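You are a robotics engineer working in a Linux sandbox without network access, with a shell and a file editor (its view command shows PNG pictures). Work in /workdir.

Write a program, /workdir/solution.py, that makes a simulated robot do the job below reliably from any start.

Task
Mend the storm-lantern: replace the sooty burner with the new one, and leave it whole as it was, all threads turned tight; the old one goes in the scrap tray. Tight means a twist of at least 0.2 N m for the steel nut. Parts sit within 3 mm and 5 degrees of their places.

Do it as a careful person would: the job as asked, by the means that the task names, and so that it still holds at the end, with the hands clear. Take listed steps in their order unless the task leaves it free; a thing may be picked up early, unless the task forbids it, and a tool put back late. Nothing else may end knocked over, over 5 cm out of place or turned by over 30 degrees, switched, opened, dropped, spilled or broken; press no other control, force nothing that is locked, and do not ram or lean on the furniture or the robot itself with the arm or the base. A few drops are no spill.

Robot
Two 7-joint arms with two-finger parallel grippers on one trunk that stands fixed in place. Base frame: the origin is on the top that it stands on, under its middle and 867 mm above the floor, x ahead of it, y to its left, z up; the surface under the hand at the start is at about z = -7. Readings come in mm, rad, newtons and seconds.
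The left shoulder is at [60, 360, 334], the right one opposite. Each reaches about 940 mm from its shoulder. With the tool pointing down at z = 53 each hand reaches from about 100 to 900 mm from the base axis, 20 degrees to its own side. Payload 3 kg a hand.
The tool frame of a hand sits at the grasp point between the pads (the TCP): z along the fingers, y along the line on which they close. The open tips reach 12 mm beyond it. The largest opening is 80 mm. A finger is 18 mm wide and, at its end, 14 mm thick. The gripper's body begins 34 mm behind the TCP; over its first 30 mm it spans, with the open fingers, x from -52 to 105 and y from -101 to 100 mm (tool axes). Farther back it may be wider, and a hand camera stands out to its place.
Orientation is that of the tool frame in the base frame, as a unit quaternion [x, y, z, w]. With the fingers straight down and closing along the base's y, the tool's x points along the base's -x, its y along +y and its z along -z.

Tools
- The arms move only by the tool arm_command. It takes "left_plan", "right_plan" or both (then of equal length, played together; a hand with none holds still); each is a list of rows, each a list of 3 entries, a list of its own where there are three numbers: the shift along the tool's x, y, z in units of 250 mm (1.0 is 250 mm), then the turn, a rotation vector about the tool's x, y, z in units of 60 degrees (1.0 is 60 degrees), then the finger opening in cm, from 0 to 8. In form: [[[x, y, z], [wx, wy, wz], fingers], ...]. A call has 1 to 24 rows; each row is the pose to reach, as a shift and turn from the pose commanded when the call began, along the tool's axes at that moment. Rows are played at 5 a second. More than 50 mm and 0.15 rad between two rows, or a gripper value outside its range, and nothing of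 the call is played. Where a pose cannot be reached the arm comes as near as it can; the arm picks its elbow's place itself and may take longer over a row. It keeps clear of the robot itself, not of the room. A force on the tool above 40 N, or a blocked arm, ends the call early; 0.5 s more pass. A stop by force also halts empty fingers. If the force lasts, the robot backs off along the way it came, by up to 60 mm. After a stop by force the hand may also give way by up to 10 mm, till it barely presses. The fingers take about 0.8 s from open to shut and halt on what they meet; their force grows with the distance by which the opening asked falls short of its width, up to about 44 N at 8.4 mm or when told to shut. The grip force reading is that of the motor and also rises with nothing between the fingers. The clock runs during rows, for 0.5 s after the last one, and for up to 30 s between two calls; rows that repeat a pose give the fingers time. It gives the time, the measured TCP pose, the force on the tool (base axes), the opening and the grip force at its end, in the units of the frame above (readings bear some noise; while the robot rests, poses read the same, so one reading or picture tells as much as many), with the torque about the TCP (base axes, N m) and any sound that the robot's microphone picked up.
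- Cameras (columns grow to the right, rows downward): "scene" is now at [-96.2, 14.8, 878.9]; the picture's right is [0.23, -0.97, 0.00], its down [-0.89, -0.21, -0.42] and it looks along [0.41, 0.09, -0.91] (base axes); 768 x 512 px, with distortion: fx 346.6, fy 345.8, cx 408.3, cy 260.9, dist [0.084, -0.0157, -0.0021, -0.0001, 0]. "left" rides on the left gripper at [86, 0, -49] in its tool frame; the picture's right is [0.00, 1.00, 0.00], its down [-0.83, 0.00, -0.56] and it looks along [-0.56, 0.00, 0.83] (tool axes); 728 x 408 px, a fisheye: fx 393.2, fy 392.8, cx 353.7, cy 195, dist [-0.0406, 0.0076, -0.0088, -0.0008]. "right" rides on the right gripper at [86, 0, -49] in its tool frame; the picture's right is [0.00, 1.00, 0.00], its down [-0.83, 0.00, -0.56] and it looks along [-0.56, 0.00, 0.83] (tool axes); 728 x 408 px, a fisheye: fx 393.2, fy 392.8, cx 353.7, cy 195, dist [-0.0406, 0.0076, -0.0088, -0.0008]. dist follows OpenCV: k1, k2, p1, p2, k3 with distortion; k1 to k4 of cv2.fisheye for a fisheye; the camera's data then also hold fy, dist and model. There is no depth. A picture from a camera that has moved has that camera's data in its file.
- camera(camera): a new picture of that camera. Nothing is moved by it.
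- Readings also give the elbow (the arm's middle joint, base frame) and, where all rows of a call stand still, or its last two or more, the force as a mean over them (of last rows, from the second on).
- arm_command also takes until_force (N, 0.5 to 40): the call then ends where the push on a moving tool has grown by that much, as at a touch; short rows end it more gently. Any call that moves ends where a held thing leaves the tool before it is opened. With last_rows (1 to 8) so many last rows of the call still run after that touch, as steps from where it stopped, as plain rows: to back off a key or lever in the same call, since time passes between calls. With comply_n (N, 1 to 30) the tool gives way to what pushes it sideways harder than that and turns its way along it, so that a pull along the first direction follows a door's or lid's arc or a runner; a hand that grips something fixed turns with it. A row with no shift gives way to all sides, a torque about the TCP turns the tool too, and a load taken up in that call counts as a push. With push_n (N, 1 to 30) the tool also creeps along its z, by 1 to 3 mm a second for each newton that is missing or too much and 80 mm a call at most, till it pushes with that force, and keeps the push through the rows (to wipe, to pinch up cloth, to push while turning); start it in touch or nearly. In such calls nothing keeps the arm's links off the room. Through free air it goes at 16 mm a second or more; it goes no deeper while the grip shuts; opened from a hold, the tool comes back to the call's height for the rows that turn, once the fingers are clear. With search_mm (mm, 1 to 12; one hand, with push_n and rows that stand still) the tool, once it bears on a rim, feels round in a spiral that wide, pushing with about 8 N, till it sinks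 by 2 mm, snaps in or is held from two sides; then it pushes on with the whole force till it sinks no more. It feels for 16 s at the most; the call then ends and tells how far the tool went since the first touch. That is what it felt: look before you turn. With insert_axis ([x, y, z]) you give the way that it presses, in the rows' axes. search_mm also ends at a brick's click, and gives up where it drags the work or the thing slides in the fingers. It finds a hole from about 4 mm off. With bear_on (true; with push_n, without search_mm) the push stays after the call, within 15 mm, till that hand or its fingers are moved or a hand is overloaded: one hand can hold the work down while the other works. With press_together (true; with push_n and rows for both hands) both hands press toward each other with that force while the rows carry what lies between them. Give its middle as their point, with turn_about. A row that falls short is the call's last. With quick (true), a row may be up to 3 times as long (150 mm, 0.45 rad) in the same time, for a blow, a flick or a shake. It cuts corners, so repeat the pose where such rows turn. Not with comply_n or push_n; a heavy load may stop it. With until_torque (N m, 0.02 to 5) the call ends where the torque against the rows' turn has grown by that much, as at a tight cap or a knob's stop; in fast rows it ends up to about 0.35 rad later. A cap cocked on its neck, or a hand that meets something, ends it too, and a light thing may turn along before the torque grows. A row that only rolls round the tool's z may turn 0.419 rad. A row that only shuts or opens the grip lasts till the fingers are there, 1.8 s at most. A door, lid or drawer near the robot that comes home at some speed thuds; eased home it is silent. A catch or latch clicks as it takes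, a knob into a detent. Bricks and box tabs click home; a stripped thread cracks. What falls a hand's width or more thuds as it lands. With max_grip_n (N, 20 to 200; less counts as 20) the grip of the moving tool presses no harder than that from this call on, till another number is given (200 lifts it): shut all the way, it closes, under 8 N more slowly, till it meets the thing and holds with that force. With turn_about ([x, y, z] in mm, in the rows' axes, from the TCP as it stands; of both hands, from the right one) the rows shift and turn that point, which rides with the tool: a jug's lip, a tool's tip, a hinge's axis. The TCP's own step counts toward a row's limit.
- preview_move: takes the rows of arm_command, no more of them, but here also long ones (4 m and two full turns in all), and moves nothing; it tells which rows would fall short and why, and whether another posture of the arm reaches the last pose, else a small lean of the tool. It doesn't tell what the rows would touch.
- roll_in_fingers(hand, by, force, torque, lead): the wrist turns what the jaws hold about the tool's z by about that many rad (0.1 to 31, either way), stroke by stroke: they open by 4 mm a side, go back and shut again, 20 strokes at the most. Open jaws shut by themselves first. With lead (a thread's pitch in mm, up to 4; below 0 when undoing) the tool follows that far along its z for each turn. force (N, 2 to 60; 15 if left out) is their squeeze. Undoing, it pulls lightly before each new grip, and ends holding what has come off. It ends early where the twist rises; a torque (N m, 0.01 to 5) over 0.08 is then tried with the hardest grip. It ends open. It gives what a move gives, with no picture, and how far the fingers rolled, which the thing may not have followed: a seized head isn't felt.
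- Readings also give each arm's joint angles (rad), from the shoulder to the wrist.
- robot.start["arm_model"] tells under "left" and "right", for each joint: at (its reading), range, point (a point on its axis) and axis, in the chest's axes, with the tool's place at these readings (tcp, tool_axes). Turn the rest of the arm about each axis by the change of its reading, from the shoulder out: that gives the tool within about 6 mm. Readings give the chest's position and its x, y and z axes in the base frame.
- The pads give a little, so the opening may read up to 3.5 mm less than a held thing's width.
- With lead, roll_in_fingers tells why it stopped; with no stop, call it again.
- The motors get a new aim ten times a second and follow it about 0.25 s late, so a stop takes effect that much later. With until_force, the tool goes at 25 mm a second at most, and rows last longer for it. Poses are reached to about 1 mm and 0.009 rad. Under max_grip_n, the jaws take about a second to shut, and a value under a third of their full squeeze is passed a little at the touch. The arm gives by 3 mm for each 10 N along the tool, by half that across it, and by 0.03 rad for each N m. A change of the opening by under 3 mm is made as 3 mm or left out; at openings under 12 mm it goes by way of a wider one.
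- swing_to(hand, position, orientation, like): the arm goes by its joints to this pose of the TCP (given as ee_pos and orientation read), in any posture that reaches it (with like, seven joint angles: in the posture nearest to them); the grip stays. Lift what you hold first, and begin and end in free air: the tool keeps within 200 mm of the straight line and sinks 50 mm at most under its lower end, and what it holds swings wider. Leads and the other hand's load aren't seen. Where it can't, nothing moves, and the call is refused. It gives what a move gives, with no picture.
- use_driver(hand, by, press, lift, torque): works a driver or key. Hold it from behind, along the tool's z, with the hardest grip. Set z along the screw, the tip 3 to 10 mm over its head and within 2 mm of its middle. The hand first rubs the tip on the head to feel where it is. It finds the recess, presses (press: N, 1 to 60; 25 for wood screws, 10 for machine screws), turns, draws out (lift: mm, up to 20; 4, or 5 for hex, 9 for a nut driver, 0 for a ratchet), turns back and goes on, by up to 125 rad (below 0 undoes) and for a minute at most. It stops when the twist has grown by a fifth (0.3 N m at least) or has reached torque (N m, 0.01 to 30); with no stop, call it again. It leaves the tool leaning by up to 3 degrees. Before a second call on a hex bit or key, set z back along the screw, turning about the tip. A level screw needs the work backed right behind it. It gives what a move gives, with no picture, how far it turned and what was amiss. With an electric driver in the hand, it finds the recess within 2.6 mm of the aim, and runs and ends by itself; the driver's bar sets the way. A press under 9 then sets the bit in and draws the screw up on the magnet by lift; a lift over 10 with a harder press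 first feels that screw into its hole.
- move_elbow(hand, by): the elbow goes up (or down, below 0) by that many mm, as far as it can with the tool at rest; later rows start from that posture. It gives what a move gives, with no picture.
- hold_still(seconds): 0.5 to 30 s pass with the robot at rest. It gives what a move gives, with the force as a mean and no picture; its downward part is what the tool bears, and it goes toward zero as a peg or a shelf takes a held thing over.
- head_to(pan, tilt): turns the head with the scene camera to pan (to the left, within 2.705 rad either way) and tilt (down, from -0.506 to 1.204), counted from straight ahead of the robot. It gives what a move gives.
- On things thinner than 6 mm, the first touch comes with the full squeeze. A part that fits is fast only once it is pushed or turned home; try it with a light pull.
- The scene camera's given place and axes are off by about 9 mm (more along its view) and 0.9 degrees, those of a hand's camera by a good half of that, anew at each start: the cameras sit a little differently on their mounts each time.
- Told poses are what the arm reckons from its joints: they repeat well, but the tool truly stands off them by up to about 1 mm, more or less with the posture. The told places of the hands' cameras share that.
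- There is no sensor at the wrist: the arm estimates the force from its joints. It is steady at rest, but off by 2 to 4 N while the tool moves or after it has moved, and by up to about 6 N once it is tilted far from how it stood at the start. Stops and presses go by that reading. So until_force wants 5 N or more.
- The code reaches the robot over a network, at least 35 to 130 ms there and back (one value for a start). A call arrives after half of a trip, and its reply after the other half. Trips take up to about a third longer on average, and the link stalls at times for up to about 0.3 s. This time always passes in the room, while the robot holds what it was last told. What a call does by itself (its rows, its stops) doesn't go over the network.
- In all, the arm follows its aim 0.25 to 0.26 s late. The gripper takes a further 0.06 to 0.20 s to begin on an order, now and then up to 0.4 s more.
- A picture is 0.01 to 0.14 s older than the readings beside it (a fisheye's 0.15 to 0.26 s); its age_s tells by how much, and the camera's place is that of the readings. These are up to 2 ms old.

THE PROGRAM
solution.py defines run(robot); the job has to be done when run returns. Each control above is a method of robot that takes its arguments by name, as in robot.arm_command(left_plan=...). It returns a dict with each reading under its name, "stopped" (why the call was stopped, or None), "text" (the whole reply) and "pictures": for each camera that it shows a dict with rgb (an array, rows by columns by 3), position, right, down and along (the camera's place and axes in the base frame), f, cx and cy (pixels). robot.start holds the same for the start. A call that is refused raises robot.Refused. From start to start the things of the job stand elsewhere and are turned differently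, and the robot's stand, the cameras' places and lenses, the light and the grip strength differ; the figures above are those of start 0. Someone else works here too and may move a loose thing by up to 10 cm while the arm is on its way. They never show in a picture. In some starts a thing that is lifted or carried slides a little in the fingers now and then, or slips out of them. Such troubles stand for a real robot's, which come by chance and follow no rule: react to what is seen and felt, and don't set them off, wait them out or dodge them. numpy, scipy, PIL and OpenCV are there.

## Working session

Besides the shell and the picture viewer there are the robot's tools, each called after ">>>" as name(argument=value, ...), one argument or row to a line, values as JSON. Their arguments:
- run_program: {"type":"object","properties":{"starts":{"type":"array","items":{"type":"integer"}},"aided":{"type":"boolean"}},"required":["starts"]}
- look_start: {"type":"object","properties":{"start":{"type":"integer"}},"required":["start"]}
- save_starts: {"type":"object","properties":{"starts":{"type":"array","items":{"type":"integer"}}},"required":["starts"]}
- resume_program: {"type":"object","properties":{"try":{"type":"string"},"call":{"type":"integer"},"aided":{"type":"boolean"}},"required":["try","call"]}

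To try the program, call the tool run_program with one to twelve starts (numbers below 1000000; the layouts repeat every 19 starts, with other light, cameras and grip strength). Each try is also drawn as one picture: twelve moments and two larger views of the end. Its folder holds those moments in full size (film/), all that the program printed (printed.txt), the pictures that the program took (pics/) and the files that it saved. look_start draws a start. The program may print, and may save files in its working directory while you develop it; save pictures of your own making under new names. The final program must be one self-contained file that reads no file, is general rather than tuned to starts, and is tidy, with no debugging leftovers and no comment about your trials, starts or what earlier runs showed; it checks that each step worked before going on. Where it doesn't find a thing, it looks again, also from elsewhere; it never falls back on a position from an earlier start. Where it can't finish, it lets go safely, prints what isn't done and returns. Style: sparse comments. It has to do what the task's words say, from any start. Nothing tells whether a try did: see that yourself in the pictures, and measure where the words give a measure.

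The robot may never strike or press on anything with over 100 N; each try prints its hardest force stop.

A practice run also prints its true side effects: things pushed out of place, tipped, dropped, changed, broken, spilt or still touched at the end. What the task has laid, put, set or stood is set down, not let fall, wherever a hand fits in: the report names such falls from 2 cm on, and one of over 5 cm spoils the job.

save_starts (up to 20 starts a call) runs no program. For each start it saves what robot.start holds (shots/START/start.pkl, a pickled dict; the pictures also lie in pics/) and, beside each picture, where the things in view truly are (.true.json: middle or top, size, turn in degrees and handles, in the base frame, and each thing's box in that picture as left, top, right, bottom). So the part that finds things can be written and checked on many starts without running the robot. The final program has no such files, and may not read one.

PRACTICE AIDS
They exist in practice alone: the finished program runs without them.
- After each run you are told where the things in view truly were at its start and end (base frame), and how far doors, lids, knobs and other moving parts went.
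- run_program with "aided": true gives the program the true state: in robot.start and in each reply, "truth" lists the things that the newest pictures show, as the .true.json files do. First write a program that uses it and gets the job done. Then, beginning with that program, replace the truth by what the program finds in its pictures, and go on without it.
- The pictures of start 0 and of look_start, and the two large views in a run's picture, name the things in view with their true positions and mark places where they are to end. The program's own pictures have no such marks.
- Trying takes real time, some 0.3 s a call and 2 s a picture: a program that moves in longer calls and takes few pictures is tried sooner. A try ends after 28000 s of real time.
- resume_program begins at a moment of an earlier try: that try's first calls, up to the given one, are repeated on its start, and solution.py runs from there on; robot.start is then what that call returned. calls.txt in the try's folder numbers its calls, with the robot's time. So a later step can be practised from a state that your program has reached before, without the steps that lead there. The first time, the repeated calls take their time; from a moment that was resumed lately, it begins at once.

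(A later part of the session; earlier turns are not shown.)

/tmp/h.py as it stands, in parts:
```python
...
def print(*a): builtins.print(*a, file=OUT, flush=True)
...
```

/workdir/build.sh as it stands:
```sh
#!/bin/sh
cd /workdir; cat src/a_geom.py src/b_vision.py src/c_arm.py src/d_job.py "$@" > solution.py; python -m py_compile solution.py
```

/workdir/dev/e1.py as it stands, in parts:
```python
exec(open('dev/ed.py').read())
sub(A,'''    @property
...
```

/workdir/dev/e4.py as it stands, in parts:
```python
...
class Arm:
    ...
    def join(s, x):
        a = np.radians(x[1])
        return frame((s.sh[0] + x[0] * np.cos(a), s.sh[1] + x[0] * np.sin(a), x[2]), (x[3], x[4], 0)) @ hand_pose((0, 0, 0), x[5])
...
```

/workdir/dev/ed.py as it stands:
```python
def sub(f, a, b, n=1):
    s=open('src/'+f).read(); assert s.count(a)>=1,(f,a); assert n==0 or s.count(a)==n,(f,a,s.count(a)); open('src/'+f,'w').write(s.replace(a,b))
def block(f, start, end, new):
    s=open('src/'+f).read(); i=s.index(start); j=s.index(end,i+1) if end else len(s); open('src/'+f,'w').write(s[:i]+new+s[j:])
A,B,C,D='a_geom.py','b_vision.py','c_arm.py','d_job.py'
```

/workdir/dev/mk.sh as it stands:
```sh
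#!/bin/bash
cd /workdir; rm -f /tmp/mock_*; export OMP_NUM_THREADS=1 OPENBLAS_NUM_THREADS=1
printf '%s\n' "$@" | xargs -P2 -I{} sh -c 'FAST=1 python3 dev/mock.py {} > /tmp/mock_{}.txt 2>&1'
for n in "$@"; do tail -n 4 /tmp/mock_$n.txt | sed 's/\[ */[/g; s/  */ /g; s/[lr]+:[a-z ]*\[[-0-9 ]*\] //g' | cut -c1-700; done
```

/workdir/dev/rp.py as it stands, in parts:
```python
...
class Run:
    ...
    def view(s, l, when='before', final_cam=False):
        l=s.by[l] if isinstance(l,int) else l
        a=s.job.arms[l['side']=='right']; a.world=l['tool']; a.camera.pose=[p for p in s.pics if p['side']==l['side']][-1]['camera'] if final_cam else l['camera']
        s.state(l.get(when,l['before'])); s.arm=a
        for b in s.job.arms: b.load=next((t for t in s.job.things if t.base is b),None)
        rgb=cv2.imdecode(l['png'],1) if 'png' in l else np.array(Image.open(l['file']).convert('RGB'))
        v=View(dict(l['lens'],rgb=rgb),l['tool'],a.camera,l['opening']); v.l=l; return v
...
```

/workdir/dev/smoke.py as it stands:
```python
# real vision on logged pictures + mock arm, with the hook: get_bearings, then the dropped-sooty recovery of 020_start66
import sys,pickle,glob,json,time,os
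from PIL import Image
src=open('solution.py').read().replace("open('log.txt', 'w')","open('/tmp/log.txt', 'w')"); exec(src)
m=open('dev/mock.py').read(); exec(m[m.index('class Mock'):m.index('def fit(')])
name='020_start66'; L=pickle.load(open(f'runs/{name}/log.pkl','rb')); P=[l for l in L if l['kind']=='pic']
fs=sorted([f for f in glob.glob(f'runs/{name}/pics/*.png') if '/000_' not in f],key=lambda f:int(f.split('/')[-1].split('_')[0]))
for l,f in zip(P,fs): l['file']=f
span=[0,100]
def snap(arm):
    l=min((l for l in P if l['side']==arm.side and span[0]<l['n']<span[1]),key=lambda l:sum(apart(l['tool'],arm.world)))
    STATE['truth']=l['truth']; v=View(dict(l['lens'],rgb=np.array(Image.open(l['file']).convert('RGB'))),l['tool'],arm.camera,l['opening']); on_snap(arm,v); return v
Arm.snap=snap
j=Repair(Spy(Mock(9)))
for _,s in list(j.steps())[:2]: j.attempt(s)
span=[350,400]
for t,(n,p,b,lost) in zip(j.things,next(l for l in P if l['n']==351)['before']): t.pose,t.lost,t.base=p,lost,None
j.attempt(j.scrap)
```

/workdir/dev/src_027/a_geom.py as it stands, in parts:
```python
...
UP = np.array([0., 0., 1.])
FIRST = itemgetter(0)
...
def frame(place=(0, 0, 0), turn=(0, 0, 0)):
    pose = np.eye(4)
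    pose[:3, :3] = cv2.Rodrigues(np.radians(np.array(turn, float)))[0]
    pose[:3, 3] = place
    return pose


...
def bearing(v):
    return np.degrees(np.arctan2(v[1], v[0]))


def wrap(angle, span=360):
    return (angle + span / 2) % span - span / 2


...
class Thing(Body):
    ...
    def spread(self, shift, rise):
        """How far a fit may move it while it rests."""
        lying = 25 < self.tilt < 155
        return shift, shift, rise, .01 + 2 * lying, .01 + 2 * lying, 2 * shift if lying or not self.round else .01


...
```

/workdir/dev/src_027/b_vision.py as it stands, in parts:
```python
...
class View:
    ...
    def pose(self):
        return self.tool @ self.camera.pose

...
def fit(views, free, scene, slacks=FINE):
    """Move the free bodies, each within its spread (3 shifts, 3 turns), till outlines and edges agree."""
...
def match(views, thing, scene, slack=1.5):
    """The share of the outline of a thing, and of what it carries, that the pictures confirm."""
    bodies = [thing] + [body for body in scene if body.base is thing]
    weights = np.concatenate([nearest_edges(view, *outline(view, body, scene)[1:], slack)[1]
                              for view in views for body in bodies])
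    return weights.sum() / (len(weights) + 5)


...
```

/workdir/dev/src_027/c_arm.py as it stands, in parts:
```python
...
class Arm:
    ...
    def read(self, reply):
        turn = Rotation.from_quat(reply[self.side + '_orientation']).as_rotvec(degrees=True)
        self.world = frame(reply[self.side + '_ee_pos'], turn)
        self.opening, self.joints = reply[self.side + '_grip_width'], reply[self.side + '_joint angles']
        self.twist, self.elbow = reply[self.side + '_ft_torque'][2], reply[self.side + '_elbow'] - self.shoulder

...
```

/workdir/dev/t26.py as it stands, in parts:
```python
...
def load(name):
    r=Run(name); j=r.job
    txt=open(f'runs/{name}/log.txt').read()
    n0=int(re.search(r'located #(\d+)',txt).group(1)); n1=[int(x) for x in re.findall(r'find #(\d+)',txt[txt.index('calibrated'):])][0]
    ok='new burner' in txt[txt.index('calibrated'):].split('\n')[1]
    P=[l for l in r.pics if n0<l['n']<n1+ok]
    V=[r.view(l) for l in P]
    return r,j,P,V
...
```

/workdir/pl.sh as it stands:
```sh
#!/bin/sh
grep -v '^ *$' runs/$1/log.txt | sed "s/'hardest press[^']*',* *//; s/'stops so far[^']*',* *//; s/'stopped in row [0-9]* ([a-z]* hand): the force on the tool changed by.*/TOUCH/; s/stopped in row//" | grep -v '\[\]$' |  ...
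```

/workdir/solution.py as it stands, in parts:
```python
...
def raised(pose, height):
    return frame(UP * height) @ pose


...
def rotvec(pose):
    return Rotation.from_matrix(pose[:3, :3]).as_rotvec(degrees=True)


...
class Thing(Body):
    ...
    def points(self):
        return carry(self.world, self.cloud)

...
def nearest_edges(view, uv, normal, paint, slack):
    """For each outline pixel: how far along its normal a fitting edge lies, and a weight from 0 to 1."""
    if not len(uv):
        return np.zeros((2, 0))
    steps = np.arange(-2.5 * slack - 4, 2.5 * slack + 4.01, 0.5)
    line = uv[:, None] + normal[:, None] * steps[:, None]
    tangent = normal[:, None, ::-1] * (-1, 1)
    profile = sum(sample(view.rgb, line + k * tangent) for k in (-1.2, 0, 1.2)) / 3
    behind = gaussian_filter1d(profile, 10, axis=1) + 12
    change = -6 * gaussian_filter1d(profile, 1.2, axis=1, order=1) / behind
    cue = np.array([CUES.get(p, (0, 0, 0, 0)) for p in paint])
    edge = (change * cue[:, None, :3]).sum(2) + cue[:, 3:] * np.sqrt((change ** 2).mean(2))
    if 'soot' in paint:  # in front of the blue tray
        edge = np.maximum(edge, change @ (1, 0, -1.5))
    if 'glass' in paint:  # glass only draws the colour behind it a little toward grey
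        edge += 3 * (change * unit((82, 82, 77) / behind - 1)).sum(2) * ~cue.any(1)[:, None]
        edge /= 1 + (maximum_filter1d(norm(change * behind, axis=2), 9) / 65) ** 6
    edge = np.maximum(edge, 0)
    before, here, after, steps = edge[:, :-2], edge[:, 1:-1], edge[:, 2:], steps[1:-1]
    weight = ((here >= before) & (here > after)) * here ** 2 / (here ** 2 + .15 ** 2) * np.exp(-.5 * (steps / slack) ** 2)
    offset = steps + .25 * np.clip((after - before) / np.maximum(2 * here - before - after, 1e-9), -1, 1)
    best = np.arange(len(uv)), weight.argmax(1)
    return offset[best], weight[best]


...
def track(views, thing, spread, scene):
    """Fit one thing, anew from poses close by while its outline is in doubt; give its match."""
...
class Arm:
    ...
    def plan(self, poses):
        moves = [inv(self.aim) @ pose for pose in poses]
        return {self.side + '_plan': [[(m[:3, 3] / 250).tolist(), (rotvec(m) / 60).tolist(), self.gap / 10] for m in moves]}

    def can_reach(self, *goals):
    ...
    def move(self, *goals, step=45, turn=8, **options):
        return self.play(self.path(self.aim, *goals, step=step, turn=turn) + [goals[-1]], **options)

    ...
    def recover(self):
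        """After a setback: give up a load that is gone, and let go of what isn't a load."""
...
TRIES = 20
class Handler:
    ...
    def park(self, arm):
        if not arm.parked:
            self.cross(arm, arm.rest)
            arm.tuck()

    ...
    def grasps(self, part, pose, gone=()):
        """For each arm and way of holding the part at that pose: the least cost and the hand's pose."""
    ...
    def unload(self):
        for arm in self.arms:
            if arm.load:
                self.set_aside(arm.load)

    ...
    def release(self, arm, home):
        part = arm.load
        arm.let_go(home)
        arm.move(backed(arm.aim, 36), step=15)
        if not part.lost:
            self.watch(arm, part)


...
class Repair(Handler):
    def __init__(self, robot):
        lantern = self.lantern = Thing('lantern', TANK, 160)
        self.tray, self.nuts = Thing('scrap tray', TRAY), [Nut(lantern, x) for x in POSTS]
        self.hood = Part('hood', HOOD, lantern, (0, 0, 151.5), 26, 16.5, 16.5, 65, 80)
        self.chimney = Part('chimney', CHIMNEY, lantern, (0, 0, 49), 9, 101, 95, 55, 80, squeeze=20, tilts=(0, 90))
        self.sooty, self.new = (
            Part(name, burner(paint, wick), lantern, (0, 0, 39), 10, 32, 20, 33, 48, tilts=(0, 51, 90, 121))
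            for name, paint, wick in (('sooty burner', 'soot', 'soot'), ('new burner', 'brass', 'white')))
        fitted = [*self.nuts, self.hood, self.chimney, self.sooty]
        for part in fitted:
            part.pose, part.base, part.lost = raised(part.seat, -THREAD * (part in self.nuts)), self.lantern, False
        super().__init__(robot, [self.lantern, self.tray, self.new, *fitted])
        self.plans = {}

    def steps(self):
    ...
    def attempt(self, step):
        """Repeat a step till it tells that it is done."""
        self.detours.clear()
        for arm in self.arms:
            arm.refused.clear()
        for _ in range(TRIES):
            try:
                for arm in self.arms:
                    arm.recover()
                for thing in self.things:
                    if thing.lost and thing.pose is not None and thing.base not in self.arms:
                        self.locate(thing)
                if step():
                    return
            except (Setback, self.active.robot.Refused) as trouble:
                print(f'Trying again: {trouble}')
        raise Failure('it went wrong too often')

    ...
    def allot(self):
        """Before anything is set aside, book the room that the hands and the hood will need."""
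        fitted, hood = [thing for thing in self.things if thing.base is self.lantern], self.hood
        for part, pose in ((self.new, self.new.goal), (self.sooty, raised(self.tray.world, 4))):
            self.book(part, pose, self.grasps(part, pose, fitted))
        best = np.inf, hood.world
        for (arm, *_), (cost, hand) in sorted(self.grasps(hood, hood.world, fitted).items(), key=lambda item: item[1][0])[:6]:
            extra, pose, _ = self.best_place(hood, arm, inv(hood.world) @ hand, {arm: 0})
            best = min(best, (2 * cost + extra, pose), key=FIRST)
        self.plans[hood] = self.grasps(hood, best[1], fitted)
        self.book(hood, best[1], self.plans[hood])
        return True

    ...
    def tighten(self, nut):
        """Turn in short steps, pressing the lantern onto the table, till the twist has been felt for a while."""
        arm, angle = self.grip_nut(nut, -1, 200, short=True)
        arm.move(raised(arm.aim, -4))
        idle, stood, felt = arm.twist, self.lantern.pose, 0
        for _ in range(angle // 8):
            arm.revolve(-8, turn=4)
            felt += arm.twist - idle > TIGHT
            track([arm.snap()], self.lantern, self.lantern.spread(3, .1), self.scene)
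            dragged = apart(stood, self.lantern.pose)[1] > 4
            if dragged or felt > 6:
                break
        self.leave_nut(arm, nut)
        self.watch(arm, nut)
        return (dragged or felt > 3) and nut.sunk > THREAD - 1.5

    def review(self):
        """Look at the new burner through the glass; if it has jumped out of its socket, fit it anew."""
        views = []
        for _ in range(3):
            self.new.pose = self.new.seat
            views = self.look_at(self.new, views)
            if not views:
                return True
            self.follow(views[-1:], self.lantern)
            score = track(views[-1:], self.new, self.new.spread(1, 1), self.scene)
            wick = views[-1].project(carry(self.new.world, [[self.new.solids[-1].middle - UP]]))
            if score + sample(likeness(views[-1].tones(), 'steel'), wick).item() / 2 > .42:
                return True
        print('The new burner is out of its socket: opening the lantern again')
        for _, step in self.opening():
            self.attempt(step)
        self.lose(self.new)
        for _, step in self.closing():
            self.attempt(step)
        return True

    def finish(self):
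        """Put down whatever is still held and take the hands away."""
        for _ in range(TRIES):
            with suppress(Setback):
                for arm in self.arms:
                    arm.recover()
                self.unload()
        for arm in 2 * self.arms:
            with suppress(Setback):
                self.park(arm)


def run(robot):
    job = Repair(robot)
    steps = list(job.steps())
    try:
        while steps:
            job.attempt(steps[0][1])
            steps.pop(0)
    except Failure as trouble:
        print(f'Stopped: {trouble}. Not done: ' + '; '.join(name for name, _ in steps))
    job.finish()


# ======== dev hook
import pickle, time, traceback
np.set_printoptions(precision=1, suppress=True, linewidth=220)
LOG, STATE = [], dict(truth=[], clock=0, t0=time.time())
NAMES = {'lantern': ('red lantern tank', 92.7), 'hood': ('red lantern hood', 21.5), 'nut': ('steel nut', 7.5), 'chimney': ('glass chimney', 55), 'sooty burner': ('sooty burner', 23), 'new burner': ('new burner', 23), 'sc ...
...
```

```bash
cd /workdir && cat > /tmp/a.py <<'E'
exec(open('dev/rp.py').read())
for name in sys.argv[1:]:
    r=Run(name); j=r.job; L=j.lantern
    calls={l['n']:l for l in r.log if l['kind']=='call'}
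    P=[l for l in r.pics if l['opening']<28 and l['n']>r.pics[-1]['n']-170 and 'after' not in l]
    out=[]; last=None
    for l in P:
        v=r.view(l); old=bearing(L.pose[:3,0])
        if last is not None and l['n']-n==2: L.pose=last
        else: out.append('|')
        n=l['n']; ty=[x['yaw'] for x in l['truth'] if x['name']=='red lantern tank']
        pivot=v.tool[:3,3]; p0=L.pose; fits=[]
        for a in (0,-4,-8):
            L.pose=frame(pivot,UP*a)@frame(-pivot)@p0
            fit([v],{L:L.spread(3,.1)},j.scene); fits.append((match([v],L,j.scene),L.pose))
        s,last=max(fits,key=FIRST)
        out.append('%d:%.0f(%.2f,%.2f)'%(ty[0],bearing(last[:3,0])-ty[0] if abs(wrap(bearing(last[:3,0])-ty[0]))<90 else wrap(bearing(last[:3,0])-ty[0],180),s,fits[0][0]) if ty else '?')
    print(name,' '.join(out))
E
python /tmp/a.py 027_start70 027_start76 027_start63; ./pl.sh 027_start76 110 | grep -E 'turn -8|DONE.*tighten' | tail -36
```

```text
027_start70 | -87:-0(0.58,0.58) -87:-0(0.60,0.60) -87:-0(0.60,0.60) -87:-0(0.61,0.61) -87:0(0.62,0.62) -87:-0(0.61,0.61) -87:0(0.63,0.63) -87:-0(0.63,0.63) -88:1(0.63,0.63) -88:1(0.63,0.63) -88:1(0.61,0.61) -88:1(0.64,0.64) -88:1(0.62,0.62) | -88:0(0.62,0.62) -88:0(0.62,0.62) -88:0(0.59,0.59) -88:0(0.61,0.61) -88:-0(0.65,0.65) -88:-0(0.63,0.63) -88:-1(0.63,0.63) -88:-1(0.63,0.63) -88:-1(0.67,0.67) -89:-0(0.61,0.61) -89:-0(0.60,0.60) -89:-0(0.57,0.57) -89:-0(0.59,0.59) -89:-0(0.60,0.60) -89:-0(0.60,0.60) | -89:0(0.66,0.66) -89:-0(0.66,0.66) -89:-0(0.64,0.64) -89:-0(0.62,0.62) -89:-1(0.62,0.62) -90:0(0.63,0.63) -92:0(0.67,0.67) -92:-0(0.70,0.70) -92:-0(0.62,0.62) -92:-1(0.61,0.61) -100:-1(0.62,0.34) -106:-1(0.64,0.36) | -106:0(0.63,0.63) -106:0(0.61,0.61) -106:0(0.58,0.58) -106:0(0.61,0.61) -106:-1(0.58,0.58) -107:0(0.56,0.56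) -111:-1(0.57,0.41)
027_start76 | -102:-1(0.61,0.61) -102:-1(0.60,0.60) -102:-1(0.59,0.59) -102:-1(0.64,0.64) -102:-1(0.63,0.63) -102:-0(0.63,0.63) -103:1(0.64,0.64) -103:1(0.64,0.64) -103:0(0.65,0.65) -103:0(0.63,0.63) -103:0(0.64,0.64) -103:-0(0.62,0.62) -103:-0(0.63,0.63) -103:-0(0.60,0.60) -103:-0(0.58,0.58) | -103:-0(0.63,0.63) -103:-0(0.60,0.60) -103:-0(0.61,0.61) -103:-0(0.62,0.62) -103:0(0.63,0.63) -103:-0(0.68,0.68) -103:-0(0.71,0.71) -103:-0(0.68,0.68) -103:-0(0.63,0.63) -103:-0(0.64,0.64) -104:1(0.59,0.59) -104:0(0.61,0.61) -104:1(0.61,0.61) | -104:0(0.62,0.62) -104:0(0.60,0.60) -104:0(0.61,0.61) -104:0(0.66,0.66) -104:0(0.67,0.67) -104:-0(0.70,0.70) -104:-0(0.77,0.77) -104:-0(0.72,0.72) -107:0(0.67,0.67) -115:-0(0.64,0.33)
027_start63 | -91:-0(0.54,0.54) -91:0(0.56,0.56) -91:-0(0.56,0.56) -91:-0(0.59,0.59) -91:-0(0.59,0.59) -91:-0(0.58,0.58) -91:-0(0.57,0.57) -91:-0(0.59,0.59) -91:-0(0.59,0.59) -91:-0(0.58,0.58) -91:-0(0.58,0.58) -91:-0(0.56,0.56) -92:0(0.54,0.54) | -92:1(0.58,0.58) -92:0(0.58,0.58) -92:1(0.58,0.58) -92:0(0.55,0.55) -92:1(0.61,0.61) -92:0(0.62,0.62) -92:0(0.62,0.62) -92:-0(0.66,0.66) -92:-0(0.66,0.66) -92:-0(0.66,0.66) -93:0(0.57,0.57) -93:-0(0.57,0.57) -93:0(0.60,0.60) -93:-0(0.60,0.60) -94:-1(0.58,0.58)
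1223.4 turn -8 w 25.5 tz 0.25 [(100, -102), (180, 123), (180, -7)]
1225.3 turn -8 w 25.5 tz 0.36 [(100, -102), (180, 123), (180, -14)]
1227.4 turn -8 w 25.5 tz 0.37 [(100, -103), (180, 123), (180, -21)]
1229.2 turn -8 w 25.5 tz 0.51 [(100, -103), (180, 123), (180, -26)]
1231.0 turn -8 w 26.0 tz 0.34 [(100, -103), (180, 123), (180, -27)]
1232.8 turn -8 w 26.0 tz 0.12 [(100, -103), (180, 123), (180, -28)]
1234.7 turn -8 w 25.5 tz 0.01 [(100, -103), (180, 123), (180, -28)]
1236.5 turn -8 w 25.8 tz 0.44 [(100, -103), (180, 123), (180, -28)]
1238.5 turn -8 w 26.0 tz 0.21 [(100, -103), (180, 123), (180, -29)]
1240.3 turn -8 w 26.0 tz 0.17 [(100, -103), (180, 123), (180, -29)]
1242.2 turn -8 w 25.5 tz 0.0 [(100, -103), (180, 123), (180, -30)]
1246.9 DONE #783 tighten ['nut'] real 1829
1260.7 turn -8 w 25.8 tz 0.05 [(100, -103), (180, 115), (180, -30)]
1262.6 turn -8 w 25.8 tz 0.06 [(100, -103), (180, 107), (180, -30)]
1264.5 turn -8 w 25.8 tz 0.14 [(100, -103), (180, 99), (180, -30)]
1266.3 turn -8 w 25.8 tz 0.08 [(100, -103), (180, 90), (180, -30)]
1268.1 turn -8 w 25.8 tz 0.19 [(100, -103), (180, 82), (180, -30)]
1269.9 turn -8 w 25.8 tz 0.27 [(100, -103), (180, 75), (180, -30)]
1271.7 turn -8 w 26.0 tz 0.44 [(100, -103), (180, 69), (180, -30)]
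1273.5 turn -8 w 26.2 tz 0.1 [(100, -103), (180, 69), (180, -30)]
1275.3 turn -8 w 25.8 tz 0.02 [(100, -103), (180, 69), (180, -30)]
1277.1 turn -8 w 25.5 tz 0.28 [(100, -103), (180, 68), (180, -30)]
1279.3 turn -8 w 25.8 tz 0.31 [(100, -104), (180, 65), (180, -30)]
1281.2 turn -8 w 26.0 tz 0.26 [(100, -104), (180, 65), (180, -30)]
1283.1 turn -8 w 26.0 tz 0.17 [(100, -104), (180, 64), (180, -30)]
1298.4 turn -8 w 26.2 tz 0.16 [(100, -104), (180, 64), (180, -30)]
1300.3 turn -8 w 26.0 tz 0.1 [(100, -104), (180, 64), (180, -30)]
1302.2 turn -8 w 25.8 tz 0.2 [(100, -104), (180, 64), (180, -30)]
1304.1 turn -8 w 26.0 tz 0.43 [(100, -104), (180, 63), (180, -30)]
1306.0 turn -8 w 26.2 tz 0.28 [(100, -104), (180, 62), (180, -31)]
1307.8 turn -8 w 26.0 tz 0.16 [(100, -104), (180, 62), (180, -31)]
1309.6 turn -8 w 25.8 tz 0.34 [(100, -104), (180, 62), (180, -31)]
1311.4 turn -8 w 26.0 tz 0.32 [(100, -104), (180, 61), (180, -31)]
1313.2 turn -8 w 26.2 tz 0.24 [(100, -107), (180, 58), (180, -33)]
1315.0 turn -8 w 26.2 tz 0.24 [(100, -115), (180, 50), (180, -41)]
1319.9 DONE #851 tighten ['nut'] real 2020
```

```bash
cd /workdir && cat > /tmp/e.py <<'E'
exec(open('dev/ed.py').read())
sub(D,"""            track([arm.snap()], self.lantern, self.lantern.spread(3, .1), self.scene)
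            dragged""","""            _, self.lantern.pose = max(self.drags([arm.snap()], nut.centre), key=FIRST)
            dragged""")
sub(D,"""    def review(self):
""","""    def drags(self, views, pivot):
        \"\"\"Fits of the lantern, with their matches, from poses in which it has turned along with a nut.\"\"\"
        lantern, last = self.lantern, self.lantern.pose
        for angle in (0, -4, -8):
            lantern.pose = frame(pivot, UP * angle) @ frame(-pivot) @ last
            fit(views, {lantern: lantern.spread(3, .1)}, self.scene)
            yield match(views, lantern, self.scene) + angle / 200, lantern.pose

    def review(self):
""")
block(D,"    def finish(self):",None,'''    def finish(self):
        """Put down whatever is still held, if need be right under the hand, and take the hands away."""
        for _ in range(TRIES):
            with suppress(*self.setbacks):
                for arm in self.arms:
                    arm.recover()
                self.unload()
        for arm in 2 * self.arms:
            with suppress(*self.setbacks):
                if arm.load:
                    arm.move(raised(arm.aim, self.bench.table - arm.load.points[:, 2].min()), step=3, until_force=7)
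                    self.release(arm, None)
                self.park(arm)


def run(robot):
    job = Repair(robot)
    steps = list(job.steps())
    try:
        while steps:
            job.attempt(steps[0][1])
            steps.pop(0)
    except Failure as trouble:
        print(f'Stopped: {trouble}')
    finally:
        job.finish()
        print('Not done: ' + '; '.join(name for name, _ in steps) if steps else 'The lantern is mended')
''')
sub(D,"except (Setback, self.active.robot.Refused) as trouble:","except self.setbacks as trouble:")
sub(D,"        self.plans = {}\n","        self.plans, self.setbacks = {}, (Setback, robot.Refused)\n")
sub(B,"""    weight = ((here >= before) & (here > after)) * here ** 2 / (here ** 2 + .15 ** 2) * np.exp(-.5 * (steps / slack) ** 2)
""","""    peak = (here >= before) & (here > after)
    weight = peak * here ** 2 / (here ** 2 + .15 ** 2) * np.exp(-.5 * (steps / slack) ** 2)
""")
sub(C,"""        return {self.side + '_plan': [[(m[:3, 3] / 250).tolist(), (rotvec(m) / 60).tolist(), self.gap / 10] for m in moves]}
""","""        rows = [[(move[:3, 3] / 250).tolist(), (rotvec(move) / 60).tolist(), self.gap / 10] for move in moves]
        return {self.side + '_plan': rows}
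""")
sub(D,"""        best = np.inf, hood.world
        for (arm, *_), (cost, hand) in sorted(self.grasps(hood, hood.world, fitted).items(), key=lambda item: item[1][0])[:6]:
""","""        best, grasps = (np.inf, hood.world), self.grasps(hood, hood.world, fitted)
        for (arm, *_), (cost, hand) in sorted(grasps.items(), key=lambda item: item[1][0])[:6]:
""")
E
python /tmp/e.py && ./build.sh dev/hook.py && timeout 500 python dev/smoke.py 2>&1 | tail -2 | cut -c1-200; dev/mk.sh 1 16 | cut -c1-200; ./build.sh; awk 'length>120{print FILENAME": "FNR}' solution.py; python -m pyflakes solution.py 2>&1 | head; grep -nE 'open\(|pickle|truth|import time' solution.py; wc -l solution.py; cp -r src dev/src_028
```

```text
  File "<string>", line 1394, in attempt
Failure: it went wrong too often
The lantern is mended
1 cpu 46 robot 496 calls 248 pics 84 l-:nut[360 -240] l-:nut[360 -300] l-:hood[280 -320] l-:chim[380 -40] l-:soot[240 -207] r-:new [248 -30] r-:chim[248 -30] l-:hood[248 -30] l-:nut[237 -84] l+:nut[23
The lantern is mended
16 cpu 43 robot 560 calls 271 pics 87 l-:new [380 100] r-:nut[240 200] p30 l-:nut[220 100] p30 p-10 r-:hood[420 240] p-10 r-:chim[440 340] r-:soot[302 125] r-:new [293 372] p-10 r-:chim[293 372] p-10 
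python3.13: No module named pyflakes
1679 solution.py
```

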